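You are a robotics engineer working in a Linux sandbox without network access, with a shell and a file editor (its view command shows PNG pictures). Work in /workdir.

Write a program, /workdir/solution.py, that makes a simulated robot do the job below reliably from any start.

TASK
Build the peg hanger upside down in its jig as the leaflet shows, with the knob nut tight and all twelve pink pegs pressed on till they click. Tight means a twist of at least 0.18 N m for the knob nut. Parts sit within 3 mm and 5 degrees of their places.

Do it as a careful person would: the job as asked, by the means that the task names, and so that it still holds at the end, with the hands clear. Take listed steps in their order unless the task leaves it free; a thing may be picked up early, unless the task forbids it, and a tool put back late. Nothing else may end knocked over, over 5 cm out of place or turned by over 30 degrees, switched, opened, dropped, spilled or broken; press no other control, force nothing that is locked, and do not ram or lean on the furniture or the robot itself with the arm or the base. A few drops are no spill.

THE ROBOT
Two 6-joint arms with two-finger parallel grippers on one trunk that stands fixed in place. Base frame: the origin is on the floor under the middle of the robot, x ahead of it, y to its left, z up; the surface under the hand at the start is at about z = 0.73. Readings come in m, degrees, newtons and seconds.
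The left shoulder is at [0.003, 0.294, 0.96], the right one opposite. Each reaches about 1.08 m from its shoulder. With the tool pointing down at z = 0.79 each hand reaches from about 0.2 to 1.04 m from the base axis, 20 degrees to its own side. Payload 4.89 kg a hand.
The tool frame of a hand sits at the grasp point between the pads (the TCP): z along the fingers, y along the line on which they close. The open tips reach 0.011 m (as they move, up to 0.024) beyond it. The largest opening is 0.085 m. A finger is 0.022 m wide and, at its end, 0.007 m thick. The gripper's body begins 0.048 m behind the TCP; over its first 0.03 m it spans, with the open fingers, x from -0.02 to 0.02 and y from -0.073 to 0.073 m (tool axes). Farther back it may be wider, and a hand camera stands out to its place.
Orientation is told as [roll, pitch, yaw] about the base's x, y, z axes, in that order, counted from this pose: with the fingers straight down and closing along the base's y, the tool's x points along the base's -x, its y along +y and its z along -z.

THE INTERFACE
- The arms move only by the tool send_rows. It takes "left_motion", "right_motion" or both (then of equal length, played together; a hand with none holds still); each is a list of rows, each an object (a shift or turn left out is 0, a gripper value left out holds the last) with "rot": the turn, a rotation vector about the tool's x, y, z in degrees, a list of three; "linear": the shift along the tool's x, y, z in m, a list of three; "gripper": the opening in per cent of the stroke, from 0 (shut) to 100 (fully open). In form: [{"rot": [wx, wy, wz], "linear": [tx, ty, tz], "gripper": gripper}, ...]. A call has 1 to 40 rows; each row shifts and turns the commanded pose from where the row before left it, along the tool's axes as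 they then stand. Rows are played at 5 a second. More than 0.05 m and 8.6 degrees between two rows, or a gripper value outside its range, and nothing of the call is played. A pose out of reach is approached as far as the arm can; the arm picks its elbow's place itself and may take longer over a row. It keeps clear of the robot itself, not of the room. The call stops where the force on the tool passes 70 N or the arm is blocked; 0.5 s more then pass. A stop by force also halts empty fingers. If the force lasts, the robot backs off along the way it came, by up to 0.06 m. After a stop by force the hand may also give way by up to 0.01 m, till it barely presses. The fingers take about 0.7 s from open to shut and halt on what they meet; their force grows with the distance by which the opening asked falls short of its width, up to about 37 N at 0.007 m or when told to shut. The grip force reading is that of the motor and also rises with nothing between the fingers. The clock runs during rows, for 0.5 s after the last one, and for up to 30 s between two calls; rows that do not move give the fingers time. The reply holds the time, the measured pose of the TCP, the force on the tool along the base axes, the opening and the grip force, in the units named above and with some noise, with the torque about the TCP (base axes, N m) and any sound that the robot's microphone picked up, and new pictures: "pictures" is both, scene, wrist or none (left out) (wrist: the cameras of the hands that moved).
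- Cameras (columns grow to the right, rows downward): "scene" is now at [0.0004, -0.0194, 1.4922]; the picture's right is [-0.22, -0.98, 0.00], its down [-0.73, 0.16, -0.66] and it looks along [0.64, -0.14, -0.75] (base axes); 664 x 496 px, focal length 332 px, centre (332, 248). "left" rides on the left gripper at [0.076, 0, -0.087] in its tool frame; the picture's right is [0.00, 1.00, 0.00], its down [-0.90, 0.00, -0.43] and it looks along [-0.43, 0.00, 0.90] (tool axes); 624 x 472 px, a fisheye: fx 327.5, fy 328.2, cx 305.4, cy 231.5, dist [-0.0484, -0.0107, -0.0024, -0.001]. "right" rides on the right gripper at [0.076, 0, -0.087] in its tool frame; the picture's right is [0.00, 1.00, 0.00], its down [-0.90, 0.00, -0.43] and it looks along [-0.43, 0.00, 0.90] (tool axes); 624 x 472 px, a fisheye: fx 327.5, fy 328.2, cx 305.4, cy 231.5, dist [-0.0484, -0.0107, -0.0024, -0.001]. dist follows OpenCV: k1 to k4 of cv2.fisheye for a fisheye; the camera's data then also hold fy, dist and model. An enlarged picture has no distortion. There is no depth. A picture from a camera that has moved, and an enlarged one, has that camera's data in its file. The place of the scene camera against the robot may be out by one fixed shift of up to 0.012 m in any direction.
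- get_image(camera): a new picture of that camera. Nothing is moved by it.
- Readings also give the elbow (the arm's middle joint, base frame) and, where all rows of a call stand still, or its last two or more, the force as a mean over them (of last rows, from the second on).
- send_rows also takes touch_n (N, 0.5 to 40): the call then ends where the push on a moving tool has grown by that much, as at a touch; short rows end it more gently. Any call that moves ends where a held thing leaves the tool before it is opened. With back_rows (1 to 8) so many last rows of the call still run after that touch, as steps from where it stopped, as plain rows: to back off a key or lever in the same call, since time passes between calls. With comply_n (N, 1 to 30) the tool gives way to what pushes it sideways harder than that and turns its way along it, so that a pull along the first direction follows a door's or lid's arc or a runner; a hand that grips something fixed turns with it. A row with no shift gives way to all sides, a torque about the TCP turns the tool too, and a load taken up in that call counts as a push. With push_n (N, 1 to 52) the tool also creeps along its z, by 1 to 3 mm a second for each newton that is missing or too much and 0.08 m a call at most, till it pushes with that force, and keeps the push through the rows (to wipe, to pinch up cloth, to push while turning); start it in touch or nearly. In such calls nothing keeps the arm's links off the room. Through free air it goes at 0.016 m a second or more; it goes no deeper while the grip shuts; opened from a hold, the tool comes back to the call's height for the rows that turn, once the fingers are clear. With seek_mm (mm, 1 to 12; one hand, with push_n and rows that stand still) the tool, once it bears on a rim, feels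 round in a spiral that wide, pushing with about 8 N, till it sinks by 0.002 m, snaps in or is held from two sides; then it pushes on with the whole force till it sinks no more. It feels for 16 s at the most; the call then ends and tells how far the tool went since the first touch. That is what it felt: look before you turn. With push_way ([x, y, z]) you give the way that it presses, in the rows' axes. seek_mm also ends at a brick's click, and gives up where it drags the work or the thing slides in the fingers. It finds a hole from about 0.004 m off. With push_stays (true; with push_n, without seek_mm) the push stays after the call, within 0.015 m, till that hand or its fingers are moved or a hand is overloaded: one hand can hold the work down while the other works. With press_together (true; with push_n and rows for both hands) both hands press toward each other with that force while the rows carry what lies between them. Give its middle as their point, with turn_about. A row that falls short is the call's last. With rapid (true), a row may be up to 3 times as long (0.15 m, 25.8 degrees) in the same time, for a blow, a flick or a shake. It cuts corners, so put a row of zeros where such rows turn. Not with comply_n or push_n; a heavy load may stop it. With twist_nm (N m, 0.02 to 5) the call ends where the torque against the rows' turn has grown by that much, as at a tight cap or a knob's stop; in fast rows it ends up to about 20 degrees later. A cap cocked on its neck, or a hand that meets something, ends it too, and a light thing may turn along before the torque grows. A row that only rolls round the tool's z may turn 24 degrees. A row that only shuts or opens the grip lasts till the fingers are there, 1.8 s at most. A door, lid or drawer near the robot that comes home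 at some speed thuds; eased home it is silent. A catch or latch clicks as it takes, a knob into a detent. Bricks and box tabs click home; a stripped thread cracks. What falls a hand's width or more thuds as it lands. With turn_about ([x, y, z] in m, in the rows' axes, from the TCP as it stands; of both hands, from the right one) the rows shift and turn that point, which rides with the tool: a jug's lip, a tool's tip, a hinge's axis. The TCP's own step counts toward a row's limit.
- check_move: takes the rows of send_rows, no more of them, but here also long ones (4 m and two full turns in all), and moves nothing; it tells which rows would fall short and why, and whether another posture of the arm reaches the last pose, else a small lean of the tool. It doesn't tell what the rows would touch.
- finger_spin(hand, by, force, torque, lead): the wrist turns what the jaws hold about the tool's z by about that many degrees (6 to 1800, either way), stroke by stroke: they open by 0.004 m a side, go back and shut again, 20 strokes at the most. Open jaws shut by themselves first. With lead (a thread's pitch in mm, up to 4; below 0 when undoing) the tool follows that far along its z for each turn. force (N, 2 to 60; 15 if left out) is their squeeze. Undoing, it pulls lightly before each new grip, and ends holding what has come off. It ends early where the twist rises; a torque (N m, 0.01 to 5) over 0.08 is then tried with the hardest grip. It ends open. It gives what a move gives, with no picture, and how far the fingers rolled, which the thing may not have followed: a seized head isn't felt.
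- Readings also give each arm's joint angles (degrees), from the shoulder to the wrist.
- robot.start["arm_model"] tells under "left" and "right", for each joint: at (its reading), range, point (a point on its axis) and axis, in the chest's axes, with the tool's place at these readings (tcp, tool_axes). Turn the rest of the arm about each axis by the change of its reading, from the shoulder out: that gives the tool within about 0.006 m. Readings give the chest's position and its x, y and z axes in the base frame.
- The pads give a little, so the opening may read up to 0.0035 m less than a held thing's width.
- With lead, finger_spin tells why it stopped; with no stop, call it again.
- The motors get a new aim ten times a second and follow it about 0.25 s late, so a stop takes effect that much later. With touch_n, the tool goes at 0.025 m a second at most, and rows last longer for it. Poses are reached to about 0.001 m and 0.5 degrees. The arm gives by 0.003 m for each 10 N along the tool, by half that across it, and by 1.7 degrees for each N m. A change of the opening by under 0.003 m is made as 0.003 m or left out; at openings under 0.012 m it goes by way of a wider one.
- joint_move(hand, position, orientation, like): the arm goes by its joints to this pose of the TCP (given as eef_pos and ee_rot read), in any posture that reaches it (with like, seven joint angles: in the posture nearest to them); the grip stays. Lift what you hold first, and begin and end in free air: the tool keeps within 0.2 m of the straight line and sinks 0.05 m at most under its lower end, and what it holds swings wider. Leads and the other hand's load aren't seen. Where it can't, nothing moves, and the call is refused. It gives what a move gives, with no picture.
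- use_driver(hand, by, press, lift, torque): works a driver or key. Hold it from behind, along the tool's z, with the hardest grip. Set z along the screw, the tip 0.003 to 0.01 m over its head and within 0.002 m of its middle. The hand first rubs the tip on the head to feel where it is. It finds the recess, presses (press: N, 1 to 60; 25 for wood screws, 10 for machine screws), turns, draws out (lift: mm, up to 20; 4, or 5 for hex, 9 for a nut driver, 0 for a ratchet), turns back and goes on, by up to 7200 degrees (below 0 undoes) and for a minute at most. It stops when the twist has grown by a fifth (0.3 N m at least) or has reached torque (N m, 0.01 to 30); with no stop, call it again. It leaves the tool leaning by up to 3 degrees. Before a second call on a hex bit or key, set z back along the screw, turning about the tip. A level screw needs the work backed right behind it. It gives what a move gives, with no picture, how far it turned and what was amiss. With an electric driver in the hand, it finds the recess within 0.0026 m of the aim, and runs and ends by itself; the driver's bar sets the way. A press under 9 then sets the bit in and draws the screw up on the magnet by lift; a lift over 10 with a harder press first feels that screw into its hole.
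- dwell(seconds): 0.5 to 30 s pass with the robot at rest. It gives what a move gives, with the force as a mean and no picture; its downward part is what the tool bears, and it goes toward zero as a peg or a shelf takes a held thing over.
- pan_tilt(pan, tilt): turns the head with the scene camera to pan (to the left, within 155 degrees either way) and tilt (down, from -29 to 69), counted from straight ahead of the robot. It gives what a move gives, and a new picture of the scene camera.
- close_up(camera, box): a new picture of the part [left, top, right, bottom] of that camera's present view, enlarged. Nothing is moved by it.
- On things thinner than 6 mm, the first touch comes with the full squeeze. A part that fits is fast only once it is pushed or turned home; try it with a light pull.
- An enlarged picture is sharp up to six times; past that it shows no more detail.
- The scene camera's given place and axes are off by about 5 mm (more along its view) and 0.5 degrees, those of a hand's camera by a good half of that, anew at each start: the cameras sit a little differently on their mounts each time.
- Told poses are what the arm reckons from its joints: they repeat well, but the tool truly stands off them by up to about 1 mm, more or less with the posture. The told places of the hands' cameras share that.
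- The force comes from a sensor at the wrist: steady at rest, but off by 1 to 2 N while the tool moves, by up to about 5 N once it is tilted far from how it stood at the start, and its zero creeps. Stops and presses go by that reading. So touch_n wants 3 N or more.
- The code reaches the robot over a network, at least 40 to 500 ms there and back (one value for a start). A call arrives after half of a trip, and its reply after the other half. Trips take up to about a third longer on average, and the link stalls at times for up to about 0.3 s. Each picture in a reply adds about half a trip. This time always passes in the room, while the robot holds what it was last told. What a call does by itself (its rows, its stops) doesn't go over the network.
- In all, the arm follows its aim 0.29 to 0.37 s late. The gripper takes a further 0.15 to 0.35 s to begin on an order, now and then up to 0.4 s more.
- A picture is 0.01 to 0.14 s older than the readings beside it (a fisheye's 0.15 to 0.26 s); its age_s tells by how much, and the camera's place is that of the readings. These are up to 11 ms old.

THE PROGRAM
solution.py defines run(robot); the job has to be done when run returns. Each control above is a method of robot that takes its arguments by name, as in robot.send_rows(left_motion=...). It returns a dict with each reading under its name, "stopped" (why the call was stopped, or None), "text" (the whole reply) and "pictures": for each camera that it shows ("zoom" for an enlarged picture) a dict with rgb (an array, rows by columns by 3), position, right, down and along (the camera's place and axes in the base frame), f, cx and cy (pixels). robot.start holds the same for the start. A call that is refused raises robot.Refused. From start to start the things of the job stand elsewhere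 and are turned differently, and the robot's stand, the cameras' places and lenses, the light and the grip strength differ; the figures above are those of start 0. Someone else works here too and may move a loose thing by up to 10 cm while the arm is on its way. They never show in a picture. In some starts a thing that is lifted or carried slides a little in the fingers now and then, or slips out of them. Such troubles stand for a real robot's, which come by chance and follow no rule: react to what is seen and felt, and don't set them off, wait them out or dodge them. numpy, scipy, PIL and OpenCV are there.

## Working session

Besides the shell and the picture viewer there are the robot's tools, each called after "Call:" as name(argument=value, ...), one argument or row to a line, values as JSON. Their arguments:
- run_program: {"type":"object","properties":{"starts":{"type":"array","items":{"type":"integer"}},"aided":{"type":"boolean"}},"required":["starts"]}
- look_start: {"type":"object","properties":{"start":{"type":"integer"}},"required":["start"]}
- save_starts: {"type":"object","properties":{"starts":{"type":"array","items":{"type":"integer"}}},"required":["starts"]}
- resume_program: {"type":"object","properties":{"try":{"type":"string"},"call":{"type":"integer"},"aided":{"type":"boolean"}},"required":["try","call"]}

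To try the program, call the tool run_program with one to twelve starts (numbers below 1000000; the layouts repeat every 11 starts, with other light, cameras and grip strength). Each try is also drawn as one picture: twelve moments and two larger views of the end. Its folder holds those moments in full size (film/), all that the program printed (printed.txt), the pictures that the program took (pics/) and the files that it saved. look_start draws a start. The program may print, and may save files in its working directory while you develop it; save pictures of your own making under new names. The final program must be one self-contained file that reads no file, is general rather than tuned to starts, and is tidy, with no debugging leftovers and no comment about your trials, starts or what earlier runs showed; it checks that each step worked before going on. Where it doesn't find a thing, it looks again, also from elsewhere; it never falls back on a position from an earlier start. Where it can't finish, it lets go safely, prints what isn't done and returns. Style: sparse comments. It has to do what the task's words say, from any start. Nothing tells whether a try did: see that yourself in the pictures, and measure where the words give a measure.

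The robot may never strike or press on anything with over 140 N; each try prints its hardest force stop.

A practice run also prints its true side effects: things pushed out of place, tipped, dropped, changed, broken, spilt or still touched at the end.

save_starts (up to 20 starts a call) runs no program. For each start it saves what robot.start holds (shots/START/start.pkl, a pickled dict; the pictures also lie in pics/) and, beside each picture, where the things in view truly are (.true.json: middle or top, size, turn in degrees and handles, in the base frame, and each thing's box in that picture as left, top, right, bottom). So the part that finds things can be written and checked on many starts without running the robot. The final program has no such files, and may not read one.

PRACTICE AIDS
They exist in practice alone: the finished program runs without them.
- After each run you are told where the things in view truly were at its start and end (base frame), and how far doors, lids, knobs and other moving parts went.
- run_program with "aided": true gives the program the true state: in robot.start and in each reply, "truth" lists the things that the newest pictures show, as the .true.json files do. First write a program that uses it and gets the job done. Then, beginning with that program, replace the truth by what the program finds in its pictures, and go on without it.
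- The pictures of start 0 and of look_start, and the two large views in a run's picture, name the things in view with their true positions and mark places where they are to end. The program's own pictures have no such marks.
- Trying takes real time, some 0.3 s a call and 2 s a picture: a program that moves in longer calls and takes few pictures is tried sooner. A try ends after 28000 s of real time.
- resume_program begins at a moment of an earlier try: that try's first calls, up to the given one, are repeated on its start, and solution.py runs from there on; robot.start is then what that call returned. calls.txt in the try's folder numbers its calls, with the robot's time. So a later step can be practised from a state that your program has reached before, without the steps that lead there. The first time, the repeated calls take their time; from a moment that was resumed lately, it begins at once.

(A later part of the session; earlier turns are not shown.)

Call:
run_program(
  starts=[78,79,80,81,82,83,84,85,86,87,88],
)

```text
start 78: the program ran to its end; ended at 925 s after 381 calls; force stops 0; side effects: none; picture: runs/047_start78/film.png
truly, at the start (base frame, m): hanger arm middle [0.393, 0.079, 0.739], turned -2.0 degrees; hanger arm middle [0.467, 0.023, 0.739], turned 5.0 degrees; hanger arm middle [0.436, 0.213, 0.739], turned 19.0 degrees; hanger arm middle [0.702, 0.051, 0.739], turned 21.0 degrees; hanger arm middle [0.588, 0.143, 0.739], turned 10.0 degrees; hanger arm middle [0.65, 0.223, 0.739], turned -29.0 degrees; hub cover middle [0.382, -0.293, 0.738], turned -86.0 degrees; knob nut middle [0.435, -0.49, 0.738], turned -67.0 degrees; hanger peg middle [0.5, -0.343, 0.771], turned -90.0 degrees; hanger peg middle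 [0.5, -0.389, 0.771], turned -90.0 degrees; hanger peg middle [0.5, -0.435, 0.771], turned -90.0 degrees; hanger peg middle [0.5, -0.481, 0.771], turned -90.0 degrees; hanger peg middle [0.57, -0.343, 0.771], turned -90.0 degrees; hanger peg middle [0.57, -0.389, 0.771], turned -90.0 degrees; hanger peg middle [0.57, -0.435, 0.771], turned -90.0 degrees; hanger peg middle [0.57, -0.481, 0.771], turned -90.0 degrees
truly, at the end (base frame, m): hanger arm middle [0.594, -0.183, 0.819], turned -29.0 degrees; hanger arm middle [0.52, -0.055, 0.819], turned 91.0 degrees; hanger arm middle [0.594, -0.098, 0.819], turned 30.0 degrees; hanger arm middle [0.52, -0.226, 0.819], turned -89.0 degrees; hanger arm middle [0.447, -0.183, 0.819], turned -150.0 degrees; hanger arm middle [0.447, -0.098, 0.819], turned 150.0 degrees; hub cover middle [0.52, -0.141, 0.83], turned -66.0 degrees; knob nut middle [0.52, -0.14, 0.847], turned -64.0 degrees; hanger peg middle [0.52, -0.052, 0.853], turned -89.0 degrees; hanger peg middle [0.597, -0.097, 0.853], turned 30.0 degrees; hanger peg middle [0.52, -0.002, 0.853], turned -90.0 degrees; hanger peg middle [0.64, -0.209, 0.853], turned -29.0 degrees; hanger peg middle [0.444, -0.096, 0.853], turned -29.0 degrees; hanger peg middle [0.597, -0.184, 0.853], turned -29.0 degrees; hanger peg middle [0.401, -0.072, 0.853], turned -30.0 degrees; hanger peg middle [0.401, -0.209, 0.853], turned 30.0 degrees
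[380 919s] The hanger is built.
[381 925s] end, cpu 73

start 79: the program ran to its end; ended at 1053 s after 378 calls; force stops 0; side effects: none; picture: runs/047_start79/film.png
truly, at the start (base frame, m): hanger arm middle [0.414, 0.019, 0.739], turned 3.0 degrees; hanger arm middle [0.429, 0.121, 0.739], turned -24.0 degrees; hanger arm middle [0.385, 0.214, 0.739], turned 8.0 degrees; hanger arm middle [0.662, 0.061, 0.739], turned 10.0 degrees; hanger arm middle [0.636, 0.106, 0.739], turned 0.0 degrees; hanger arm middle [0.614, 0.164, 0.739], turned 16.0 degrees; hub cover middle [0.383, -0.334, 0.738], turned -117.0 degrees; knob nut middle [0.43, -0.486, 0.738], turned -95.0 degrees; hanger peg middle [0.5, -0.343, 0.771], turned -90.0 degrees; hanger peg middle [0.5, -0.389, 0.771], turned -90.0 degrees; hanger peg middle [0.5, -0.435, 0.771], turned -90.0 degrees; hanger peg middle [0.5, -0.481, 0.771], turned -90.0 degrees; hanger peg middle [0.57, -0.343, 0.771], turned -90.0 degrees; hanger peg middle [0.57, -0.389, 0.771], turned -90.0 degrees; hanger peg middle [0.57, -0.435, 0.771], turned -90.0 degrees; hanger peg middle [0.57, -0.481, 0.771], turned -90.0 degrees
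truly, at the end (base frame, m): hanger arm middle [0.446, -0.097, 0.819], turned 150.0 degrees; hanger arm middle [0.447, -0.183, 0.819], turned -150.0 degrees; hanger arm middle [0.52, -0.055, 0.819], turned 90.0 degrees; hanger arm middle [0.52, -0.225, 0.819], turned -89.0 degrees; hanger arm middle [0.594, -0.183, 0.819], turned -29.0 degrees; hanger arm middle [0.594, -0.098, 0.819], turned 31.0 degrees; hub cover middle [0.52, -0.14, 0.83], turned -98.0 degrees; knob nut middle [0.52, -0.14, 0.847], turned -83.0 degrees; hanger peg middle [0.52, -0.052, 0.853], turned -90.0 degrees; hanger peg middle [0.596, -0.096, 0.853], turned 30.0 degrees; hanger peg middle [0.52, -0.002, 0.853], turned -90.0 degrees; hanger peg middle [0.64, -0.209, 0.853], turned -29.0 degrees; hanger peg middle [0.444, -0.096, 0.853], turned -29.0 degrees; hanger peg middle [0.597, -0.184, 0.853], turned -30.0 degrees; hanger peg middle [0.4, -0.071, 0.853], turned -30.0 degrees; hanger peg middle [0.401, -0.209, 0.853], turned 30.0 degrees
[83 246s] Trying again: the arm is not where it was.
[377 1045s] The hanger is built.
[378 1053s] end, cpu 93

start 80: the program ran to its end; ended at 900 s after 368 calls; force stops 0; side effects: none; picture: runs/047_start80/film.png
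truly, at the start (base frame, m): hanger arm middle [0.393, 0.046, 0.739], turned -6.0 degrees; hanger arm middle [0.406, 0.111, 0.739], turned 17.0 degrees; hanger arm middle [0.392, 0.2, 0.739], turned -3.0 degrees; hanger arm middle [0.668, 0.061, 0.739], turned 9.0 degrees; hanger arm middle [0.642, 0.15, 0.739], turned 3.0 degrees; hanger arm middle [0.568, 0.223, 0.739], turned 24.0 degrees; hub cover middle [0.402, -0.303, 0.738], turned -82.0 degrees; knob nut middle [0.34, -0.497, 0.738], turned -56.0 degrees; hanger peg middle [0.5, -0.343, 0.771], turned -90.0 degrees; hanger peg middle [0.5, -0.389, 0.771], turned -90.0 degrees; hanger peg middle [0.5, -0.435, 0.771], turned -90.0 degrees; hanger peg middle [0.5, -0.481, 0.771], turned -90.0 degrees; hanger peg middle [0.57, -0.343, 0.771], turned -90.0 degrees; hanger peg middle [0.57, -0.389, 0.771], turned -90.0 degrees; hanger peg middle [0.57, -0.435, 0.771], turned -90.0 degrees; hanger peg middle [0.57, -0.481, 0.771], turned -90.0 degrees
truly, at the end (base frame, m): hanger arm middle [0.594, -0.182, 0.819], turned -29.0 degrees; hanger arm middle [0.594, -0.097, 0.819], turned 30.0 degrees; hanger arm middle [0.52, -0.055, 0.819], turned 90.0 degrees; hanger arm middle [0.52, -0.225, 0.819], turned -90.0 degrees; hanger arm middle [0.447, -0.182, 0.819], turned -150.0 degrees; hanger arm middle [0.447, -0.098, 0.819], turned 151.0 degrees; hub cover middle [0.52, -0.14, 0.83], turned -60.0 degrees; knob nut middle [0.52, -0.14, 0.847], turned -28.0 degrees; hanger peg middle [0.52, -0.052, 0.853], turned -89.0 degrees; hanger peg middle [0.596, -0.096, 0.853], turned 30.0 degrees; hanger peg middle [0.52, -0.002, 0.853], turned -89.0 degrees; hanger peg middle [0.64, -0.208, 0.853], turned -30.0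 degrees; hanger peg middle [0.444, -0.096, 0.853], turned -29.0 degrees; hanger peg middle [0.596, -0.184, 0.853], turned -30.0 degrees; hanger peg middle [0.401, -0.072, 0.853], turned -30.0 degrees; hanger peg middle [0.401, -0.209, 0.853], turned 30.0 degrees
[367 893s] The hanger is built.
[368 900s] end, cpu 72

start 81: the program ran to its end; ended at 1260 s after 504 calls; force stops 0; side effects: none; picture: runs/047_start81/film.png
truly, at the start (base frame, m): hanger arm middle [0.563, -0.023, 0.739], turned 0.0 degrees; hanger arm middle [0.463, 0.051, 0.739], turned 5.0 degrees; hanger arm middle [0.452, 0.184, 0.739], turned 1.0 degrees; hanger arm middle [0.727, 0.0, 0.739], turned 1.0 degrees; hanger arm middle [0.64, 0.064, 0.739], turned -5.0 degrees; hanger arm middle [0.609, 0.187, 0.739], turned 8.0 degrees; hub cover middle [0.452, -0.374, 0.738], turned -84.0 degrees; knob nut middle [0.441, -0.516, 0.738], turned -58.0 degrees; hanger peg middle [0.55, -0.393, 0.771], turned -90.0 degrees; hanger peg middle [0.55, -0.439, 0.771], turned -90.0 degrees; hanger peg middle [0.55, -0.485, 0.771], turned -90.0 degrees; hanger peg middle [0.55, -0.531, 0.771], turned -90.0 degrees; hanger peg middle [0.62, -0.393, 0.771], turned -90.0 degrees; hanger peg middle [0.62, -0.439, 0.771], turned -90.0 degrees; hanger peg middle [0.62, -0.485, 0.771], turned -90.0 degrees; hanger peg middle [0.62, -0.531, 0.771], turned -90.0 degrees
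truly, at the end (base frame, m): hanger arm middle [0.497, -0.148, 0.819], turned 150.0 degrees; hanger arm middle [0.644, -0.148, 0.819], turned 30.0 degrees; hanger arm middle [0.57, -0.105, 0.819], turned 90.0 degrees; hanger arm middle [0.57, -0.275, 0.819], turned -89.0 degrees; hanger arm middle [0.644, -0.233, 0.819], turned -29.0 degrees; hanger arm middle [0.497, -0.232, 0.819], turned -149.0 degrees; hub cover middle [0.57, -0.19, 0.83], turned -82.0 degrees; knob nut middle [0.57, -0.19, 0.847], turned -64.0 degrees; hanger peg middle [0.57, -0.102, 0.853], turned -90.0 degrees; hanger peg middle [0.647, -0.146, 0.853], turned 30.0 degrees; hanger peg middle [0.57, -0.052, 0.853], turned -87.0 degrees; hanger peg middle [0.69, -0.259, 0.853], turned -30.0 degrees; hanger peg middle [0.495, -0.146, 0.853], turned -30.0 degrees; hanger peg middle [0.646, -0.234, 0.853], turned -30.0 degrees; hanger peg middle [0.451, -0.121, 0.853], turned -30.0 degrees; hanger peg middle [0.451, -0.259, 0.853], turned -150.0 degrees
[357 941s] Trying again: the peg slipped out of the fingers.
[389 1022s] Trying again: the peg is not where it was.
[419 1086s] Trying again: the left hand has no clear way.
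[433 1120s] Trying again: the left hand has no clear way.
[503 1253s] The hanger is built.
[504 1260s] end, cpu 132

start 82: the program ran to its end; ended at 914 s after 384 calls; force stops 0; side effects: none; picture: runs/047_start82/film.png
truly, at the start (base frame, m): hanger arm middle [0.398, 0.006, 0.739], turned 14.0 degrees; hanger arm middle [0.422, 0.081, 0.739], turned -5.0 degrees; hanger arm middle [0.403, 0.166, 0.739], turned -31.0 degrees; hanger arm middle [0.659, 0.045, 0.739], turned 24.0 degrees; hanger arm middle [0.685, 0.133, 0.739], turned -1.0 degrees; hanger arm middle [0.569, 0.202, 0.739], turned -8.0 degrees; hub cover middle [0.386, -0.36, 0.738], turned -97.0 degrees; knob nut middle [0.396, -0.451, 0.738], turned -82.0 degrees; hanger peg middle [0.5, -0.343, 0.771], turned -90.0 degrees; hanger peg middle [0.5, -0.389, 0.771], turned -90.0 degrees; hanger peg middle [0.5, -0.435, 0.771], turned -90.0 degrees; hanger peg middle [0.5, -0.481, 0.771], turned -90.0 degrees; hanger peg middle [0.57, -0.343, 0.771], turned -90.0 degrees; hanger peg middle [0.57, -0.389, 0.771], turned -90.0 degrees; hanger peg middle [0.57, -0.435, 0.771], turned -90.0 degrees; hanger peg middle [0.57, -0.481, 0.771], turned -90.0 degrees
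truly, at the end (base frame, m): hanger arm middle [0.52, -0.055, 0.819], turned 91.0 degrees; hanger arm middle [0.594, -0.183, 0.819], turned -29.0 degrees; hanger arm middle [0.594, -0.098, 0.819], turned 30.0 degrees; hanger arm middle [0.52, -0.226, 0.819], turned -89.0 degrees; hanger arm middle [0.447, -0.183, 0.819], turned -150.0 degrees; hanger arm middle [0.446, -0.097, 0.819], turned 151.0 degrees; hub cover middle [0.52, -0.141, 0.83], turned -96.0 degrees; knob nut middle [0.52, -0.14, 0.847], turned -60.0 degrees; hanger peg middle [0.52, -0.052, 0.853], turned -90.0 degrees; hanger peg middle [0.597, -0.096, 0.853], turned 31.0 degrees; hanger peg middle [0.519, -0.002, 0.853], turned -90.0 degrees; hanger peg middle [0.64, -0.209, 0.853], turned -29.0 degrees; hanger peg middle [0.444, -0.096, 0.853], turned -29.0 degrees; hanger peg middle [0.597, -0.184, 0.853], turned -30.0 degrees; hanger peg middle [0.4, -0.071, 0.853], turned -30.0 degrees; hanger peg middle [0.401, -0.21, 0.853], turned 30.0 degrees
[47 135s] Trying again: the arm was not gripped.
[383 908s] The hanger is built.
[384 914s] end, cpu 87

start 83: the program ran to its end; ended at 941 s after 378 calls; force stops 0; side effects: none; picture: runs/047_start83/film.png
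truly, at the start (base frame, m): hanger arm middle [0.385, -0.01, 0.739], turned -4.0 degrees; hanger arm middle [0.379, 0.076, 0.739], turned 15.0 degrees; hanger arm middle [0.426, 0.226, 0.739], turned 10.0 degrees; hanger arm middle [0.686, 0.026, 0.739], turned -7.0 degrees; hanger arm middle [0.551, 0.096, 0.739], turned -10.0 degrees; hanger arm middle [0.685, 0.15, 0.739], turned -7.0 degrees; hub cover middle [0.37, -0.344, 0.738], turned -88.0 degrees; knob nut middle [0.377, -0.457, 0.738], turned -114.0 degrees; hanger peg middle [0.5, -0.343, 0.771], turned -90.0 degrees; hanger peg middle [0.5, -0.389, 0.771], turned -90.0 degrees; hanger peg middle [0.5, -0.435, 0.771], turned -90.0 degrees; hanger peg middle [0.5, -0.481, 0.771], turned -90.0 degrees; hanger peg middle [0.57, -0.343, 0.771], turned -90.0 degrees; hanger peg middle [0.57, -0.389, 0.771], turned -90.0 degrees; hanger peg middle [0.57, -0.435, 0.771], turned -90.0 degrees; hanger peg middle [0.57, -0.481, 0.771], turned -90.0 degrees
truly, at the end (base frame, m): hanger arm middle [0.521, -0.055, 0.819], turned 91.0 degrees; hanger arm middle [0.594, -0.098, 0.819], turned 31.0 degrees; hanger arm middle [0.446, -0.183, 0.819], turned -149.0 degrees; hanger arm middle [0.52, -0.225, 0.819], turned -89.0 degrees; hanger arm middle [0.594, -0.183, 0.819], turned -29.0 degrees; hanger arm middle [0.447, -0.097, 0.819], turned 150.0 degrees; hub cover middle [0.521, -0.14, 0.83], turned -36.0 degrees; knob nut middle [0.52, -0.14, 0.847], turned -87.0 degrees; hanger peg middle [0.52, -0.052, 0.853], turned -89.0 degrees; hanger peg middle [0.597, -0.096, 0.853], turned 30.0 degrees; hanger peg middle [0.52, -0.002, 0.853], turned -90.0 degrees; hanger peg middle [0.64, -0.208, 0.853],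 turned -30.0 degrees; hanger peg middle [0.445, -0.096, 0.853], turned -30.0 degrees; hanger peg middle [0.596, -0.184, 0.853], turned -30.0 degrees; hanger peg middle [0.401, -0.071, 0.853], turned -30.0 degrees; hanger peg middle [0.401, -0.21, 0.853], turned 30.0 degrees
[87 212s] Trying again: the arm was not gripped.
[377 934s] The hanger is built.
[378 940s] end, cpu 80

start 84: the program ran to its end; ended at 1094 s after 377 calls; force stops 0; side effects: none; picture: runs/047_start84/film.png
truly, at the start (base frame, m): hanger arm middle [0.409, 0.059, 0.739], turned 1.0 degrees; hanger arm middle [0.403, 0.142, 0.739], turned -1.0 degrees; hanger arm middle [0.397, 0.194, 0.739], turned -1.0 degrees; hanger arm middle [0.567, 0.068, 0.739], turned -13.0 degrees; hanger arm middle [0.611, 0.129, 0.739], turned 7.0 degrees; hanger arm middle [0.556, 0.201, 0.739], turned -24.0 degrees; hub cover middle [0.419, -0.309, 0.738], turned -99.0 degrees; knob nut middle [0.339, -0.472, 0.738], turned -88.0 degrees; hanger peg middle [0.5, -0.343, 0.771], turned -90.0 degrees; hanger peg middle [0.5, -0.389, 0.771], turned -90.0 degrees; hanger peg middle [0.5, -0.435, 0.771], turned -90.0 degrees; hanger peg middle [0.5, -0.481, 0.771], turned -90.0 degrees; hanger peg middle [0.57, -0.343, 0.771], turned -90.0 degrees; hanger peg middle [0.57, -0.389, 0.771], turned -90.0 degrees; hanger peg middle [0.57, -0.435, 0.771], turned -90.0 degrees; hanger peg middle [0.57, -0.481, 0.771], turned -90.0 degrees
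truly, at the end (base frame, m): hanger arm middle [0.594, -0.182, 0.819], turned -30.0 degrees; hanger arm middle [0.594, -0.097, 0.819], turned 30.0 degrees; hanger arm middle [0.52, -0.054, 0.819], turned 91.0 degrees; hanger arm middle [0.447, -0.097, 0.819], turned 150.0 degrees; hanger arm middle [0.52, -0.225, 0.819], turned -89.0 degrees; hanger arm middle [0.447, -0.182, 0.819], turned -150.0 degrees; hub cover middle [0.521, -0.139, 0.83], turned -69.0 degrees; knob nut middle [0.52, -0.14, 0.847], turned -57.0 degrees; hanger peg middle [0.52, -0.051, 0.853], turned -90.0 degrees; hanger peg middle [0.597, -0.096, 0.853], turned 30.0 degrees; hanger peg middle [0.52, -0.001, 0.853], turned -89.0 degrees; hanger peg middle [0.64, -0.209, 0.853], turned -30.0 degrees; hanger peg middle [0.445, -0.096, 0.853], turned -29.0 degrees; hanger peg middle [0.597, -0.184, 0.853], turned -30.0 degrees; hanger peg middle [0.401, -0.071, 0.853], turned -29.0 degrees; hanger peg middle [0.401, -0.209, 0.853], turned 30.0 degrees
[74 215s] Trying again: the arm was not gripped.
[376 1086s] The hanger is built.
[377 1094s] end, cpu 74

start 85: the program ran to its end; ended at 989 s after 378 calls; force stops 0; side effects: none; picture: runs/047_start85/film.png
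truly, at the start (base frame, m): hanger arm middle [0.381, 0.046, 0.739], turned 11.0 degrees; hanger arm middle [0.386, 0.141, 0.739], turned 6.0 degrees; hanger arm middle [0.466, 0.231, 0.739], turned -2.0 degrees; hanger arm middle [0.653, 0.064, 0.739], turned 19.0 degrees; hanger arm middle [0.599, 0.144, 0.739], turned 12.0 degrees; hanger arm middle [0.631, 0.197, 0.739], turned 2.0 degrees; hub cover middle [0.391, -0.357, 0.738], turned -86.0 degrees; knob nut middle [0.386, -0.491, 0.738], turned -87.0 degrees; hanger peg middle [0.5, -0.343, 0.771], turned -90.0 degrees; hanger peg middle [0.5, -0.389, 0.771], turned -90.0 degrees; hanger peg middle [0.5, -0.435, 0.771], turned -90.0 degrees; hanger peg middle [0.5, -0.481, 0.771], turned -90.0 degrees; hanger peg middle [0.57, -0.343, 0.771], turned -90.0 degrees; hanger peg middle [0.57, -0.389, 0.771], turned -90.0 degrees; hanger peg middle [0.57, -0.435, 0.771], turned -90.0 degrees; hanger peg middle [0.57, -0.481, 0.771], turned -90.0 degrees
truly, at the end (base frame, m): hanger arm middle [0.594, -0.182, 0.819], turned -29.0 degrees; hanger arm middle [0.52, -0.225, 0.819], turned -89.0 degrees; hanger arm middle [0.594, -0.098, 0.819], turned 30.0 degrees; hanger arm middle [0.521, -0.055, 0.819], turned 90.0 degrees; hanger arm middle [0.447, -0.097, 0.819], turned 150.0 degrees; hanger arm middle [0.447, -0.183, 0.819], turned -149.0 degrees; hub cover middle [0.52, -0.14, 0.83], turned -81.0 degrees; knob nut middle [0.52, -0.14, 0.847], turned -54.0 degrees; hanger peg middle [0.521, -0.052, 0.853], turned -90.0 degrees; hanger peg middle [0.597, -0.096, 0.853], turned 30.0 degrees; hanger peg middle [0.52, -0.002, 0.853], turned -90.0 degrees; hanger peg middle [0.64, -0.209, 0.853], turned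 -30.0 degrees; hanger peg middle [0.444, -0.096, 0.853], turned -30.0 degrees; hanger peg middle [0.596, -0.184, 0.853], turned -29.0 degrees; hanger peg middle [0.401, -0.071, 0.853], turned -29.0 degrees; hanger peg middle [0.401, -0.209, 0.853], turned 30.0 degrees
[61 167s] Trying again: the arm was not gripped.
[377 981s] The hanger is built.
[378 988s] end, cpu 76

start 86: the program ran to its end; ended at 1145 s after 430 calls; force stops 0; side effects: none; picture: runs/047_start86/film.png
truly, at the start (base frame, m): hanger arm middle [0.411, 0.06, 0.739], turned -9.0 degrees; hanger arm middle [0.404, 0.135, 0.739], turned 21.0 degrees; hanger arm middle [0.537, 0.234, 0.739], turned 6.0 degrees; hanger arm middle [0.581, 0.065, 0.739], turned 5.0 degrees; hanger arm middle [0.611, 0.117, 0.739], turned 7.0 degrees; hanger arm middle [0.641, 0.169, 0.739], turned -5.0 degrees; hub cover middle [0.412, -0.319, 0.738], turned -92.0 degrees; knob nut middle [0.43, -0.425, 0.738], turned -67.0 degrees; hanger peg middle [0.5, -0.343, 0.771], turned -90.0 degrees; hanger peg middle [0.5, -0.389, 0.771], turned -90.0 degrees; hanger peg middle [0.5, -0.435, 0.771], turned -90.0 degrees; hanger peg middle [0.5, -0.481, 0.771], turned -90.0 degrees; hanger peg middle [0.57, -0.343, 0.771], turned -90.0 degrees; hanger peg middle [0.57, -0.389, 0.771], turned -90.0 degrees; hanger peg middle [0.57, -0.435, 0.771], turned -90.0 degrees; hanger peg middle [0.57, -0.481, 0.771], turned -90.0 degrees
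truly, at the end (base frame, m): hanger arm middle [0.594, -0.182, 0.819], turned -29.0 degrees; hanger arm middle [0.594, -0.097, 0.819], turned 30.0 degrees; hanger arm middle [0.447, -0.097, 0.819], turned 150.0 degrees; hanger arm middle [0.52, -0.055, 0.819], turned 91.0 degrees; hanger arm middle [0.52, -0.225, 0.819], turned -90.0 degrees; hanger arm middle [0.447, -0.182, 0.819], turned -150.0 degrees; hub cover middle [0.52, -0.14, 0.83], turned -83.0 degrees; knob nut middle [0.52, -0.14, 0.847], turned -61.0 degrees; hanger peg middle [0.52, -0.052, 0.853], turned -90.0 degrees; hanger peg middle [0.597, -0.096, 0.853], turned 30.0 degrees; hanger peg middle [0.52, -0.002, 0.853], turned -90.0 degrees; hanger peg middle [0.401, -0.209, 0.853], turned 30.0 degrees; hanger peg middle [0.444, -0.096, 0.853], turned -30.0 degrees; hanger peg middle [0.596, -0.184, 0.853], turned -30.0 degrees; hanger peg middle [0.401, -0.071, 0.853], turned -30.0 degrees; hanger peg middle [0.64, -0.209, 0.853], turned 150.0 degrees
[134 335s] Trying again: the arm does not sit in its place.
[365 999s] Trying again: the peg slipped out of the fingers.
[429 1137s] The hanger is built.
[430 1144s] end, cpu 92

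start 87: the program ran to its end; ended at 1175 s after 430 calls; force stops 0; side effects: none; picture: runs/047_start87/film.png
truly, at the start (base frame, m): hanger arm middle [0.417, 0.035, 0.739], turned -11.0 degrees; hanger arm middle [0.401, 0.113, 0.739], turned 20.0 degrees; hanger arm middle [0.419, 0.213, 0.739], turned -3.0 degrees; hanger arm middle [0.663, 0.038, 0.739], turned -21.0 degrees; hanger arm middle [0.632, 0.13, 0.739], turned 22.0 degrees; hanger arm middle [0.587, 0.218, 0.739], turned 29.0 degrees; hub cover middle [0.384, -0.388, 0.738], turned -79.0 degrees; knob nut middle [0.442, -0.495, 0.738], turned -62.0 degrees; hanger peg middle [0.5, -0.343, 0.771], turned -90.0 degrees; hanger peg middle [0.5, -0.389, 0.771], turned -90.0 degrees; hanger peg middle [0.5, -0.435, 0.771], turned -90.0 degrees; hanger peg middle [0.5, -0.481, 0.771], turned -90.0 degrees; hanger peg middle [0.57, -0.343, 0.771], turned -90.0 degrees; hanger peg middle [0.57, -0.389, 0.771], turned -90.0 degrees; hanger peg middle [0.57, -0.435, 0.771], turned -90.0 degrees; hanger peg middle [0.57, -0.481, 0.771], turned -90.0 degrees
truly, at the end (base frame, m): hanger arm middle [0.52, -0.055, 0.819], turned 90.0 degrees; hanger arm middle [0.594, -0.097, 0.819], turned 30.0 degrees; hanger arm middle [0.447, -0.182, 0.819], turned -149.0 degrees; hanger arm middle [0.52, -0.225, 0.819], turned -90.0 degrees; hanger arm middle [0.594, -0.182, 0.819], turned -30.0 degrees; hanger arm middle [0.447, -0.097, 0.819], turned 150.0 degrees; hub cover middle [0.521, -0.14, 0.83], turned -39.0 degrees; knob nut middle [0.52, -0.14, 0.847], turned -57.0 degrees; hanger peg middle [0.52, -0.052, 0.853], turned -90.0 degrees; hanger peg middle [0.597,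 -0.096, 0.853], turned 30.0 degrees; hanger peg middle [0.52, -0.002, 0.853], turned -90.0 degrees; hanger peg middle [0.401, -0.209, 0.853], turned 30.0 degrees; hanger peg middle [0.444, -0.096, 0.853], turned -30.0 degrees; hanger peg middle [0.597, -0.184, 0.853], turned -30.0 degrees; hanger peg middle [0.4, -0.071, 0.853], turned -30.0 degrees; hanger peg middle [0.64, -0.209, 0.853], turned 150.0 degrees
[47 149s] Trying again: the arm was not gripped.
[359 1004s] Trying again: the peg slipped out of the fingers.
[429 1167s] The hanger is built.
[430 1174s] end, cpu 153

start 88: the program ran to its end; ended at 914 s after 368 calls; force stops 0; side effects: none; picture: runs/047_start88/film.png
truly, at the start (base frame, m): hanger arm middle [0.394, 0.041, 0.739], turned -21.0 degrees; hanger arm middle [0.423, 0.141, 0.739], turned -8.0 degrees; hanger arm middle [0.435, 0.232, 0.739], turned 15.0 degrees; hanger arm middle [0.573, 0.032, 0.739], turned 8.0 degrees; hanger arm middle [0.686, 0.133, 0.739], turned 23.0 degrees; hanger arm middle [0.641, 0.224, 0.739], turned 19.0 degrees; hub cover middle [0.371, -0.33, 0.738], turned -74.0 degrees; knob nut middle [0.374, -0.518, 0.738], turned -119.0 degrees; hanger peg middle [0.5, -0.343, 0.771], turned -90.0 degrees; hanger peg middle [0.5, -0.389, 0.771], turned -90.0 degrees; hanger peg middle [0.5, -0.435, 0.771], turned -90.0 degrees; hanger peg middle [0.5, -0.481, 0.771], turned -90.0 degrees; hanger peg middle [0.57, -0.343, 0.771], turned -90.0 degrees; hanger peg middle [0.57, -0.389, 0.771], turned -90.0 degrees; hanger peg middle [0.57, -0.435, 0.771], turned -90.0 degrees; hanger peg middle [0.57, -0.481, 0.771], turned -90.0 degrees
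truly, at the end (base frame, m): hanger arm middle [0.594, -0.183, 0.819], turned -29.0 degrees; hanger arm middle [0.52, -0.225, 0.819], turned -90.0 degrees; hanger arm middle [0.594, -0.098, 0.819], turned 30.0 degrees; hanger arm middle [0.52, -0.055, 0.819], turned 90.0 degrees; hanger arm middle [0.447, -0.183, 0.819], turned -150.0 degrees; hanger arm middle [0.447, -0.098, 0.819], turned 150.0 degrees; hub cover middle [0.52, -0.14, 0.83], turned -62.0 degrees; knob nut middle [0.52, -0.14, 0.847], turned -87.0 degrees; hanger peg middle [0.52, -0.052, 0.853], turned -89.0 degrees; hanger peg middle [0.597, -0.096, 0.853], turned 31.0 degrees; hanger peg middle [0.52, -0.002, 0.853], turned -90.0 degrees; hanger peg middle [0.64, -0.209, 0.853], turned -30.0 degrees; hanger peg middle [0.444, -0.096, 0.853], turned -30.0 degrees; hanger peg middle [0.597, -0.184, 0.853], turned -30.0 degrees; hanger peg middle [0.401, -0.071, 0.853], turned -30.0 degrees; hanger peg middle [0.401, -0.21, 0.853], turned 30.0 degrees
[367 907s] The hanger is built.
[368 914s] end, cpu 68
```

```bash
cd /workdir; ls; ls runs | tail -15; wc -l src/*.py; cat dev/build.sh; cat dev/lg.py
```

```text
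dev
pics
runs
shots
solution.py
src
start0
v
043_start75
044_start75
045_start75
046_start75
047_start78
047_start79
047_start80
047_start81
047_start82
047_start83
047_start84
047_start85
047_start86
047_start87
047_start88
  115 src/a_math.py
  231 src/b_shapes.py
  258 src/c_vision.py
  153 src/d_hand.py
  295 src/e_bench.py
  689 src/f_job.py
 1741 total
#!/bin/bash
cd /workdir; cat src/[a-y]_*.py dev/z_dev.py $1 > solution.py; python3 -c "import ast;ast.parse(open('/workdir/solution.py').read())"
import sys,re,glob
# lg.py run from_call to_call [width]
d=glob.glob('/workdir/runs/%03d_start%s'%(int(sys.argv[1].split('.')[0]),(sys.argv[1]+'.*').split('.')[1]))[0];a,b=int(sys.argv[2]),int(sys.argv[3]);w=int(sys.argv[4]) if len(sys.argv)>4 else 200
n=0
for l in open(d+'/log.txt'):
    s=l.strip();m=re.match(r'#(\d+)',s)
    if m:n=int(m[1])
    if not a<=n<=b: continue
    if re.match(r'loose <peg \[[^]]* 7[34][0-9]\.[0-9 ]*\]\[ *-?0|travel|aim_camera|approach|take\(|line_up\(|insert\(|inspect_load\(|release|verify\(|seated\(|glance|sight_hub|#\d+ (close_up|get_image)|snap_on\(',s): continue
    s=re.sub(r'^(best_fit\([\w ]+), .*(\[v[^\]]*\]|\[\d\])\) =>',r'\1 \2)',s)
    s=re.sub(r'^plan\(.*\) => Grasp','plan',s)
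    s=s.replace('the force on the tool changed by as much as was asked; the commanded pose is now the measured one','touch').replace('the commanded pose is now the measured one','')
    s=re.sub(r'; what .*?"\]','"]',s);s=re.sub(r' T \[[^\]]*\]','',s) if 'spin' not in s else s
    s=re.sub(r'\(\d+\.\ds\)$','',s) if s.endswith(('(0.0s)','(0.1s)','(0.2s)')) else s
    s=re.sub(r' +',' ',s).replace('[ ','[').replace(' ]',']').replace(', ',' ')
    print(s[:w])
```

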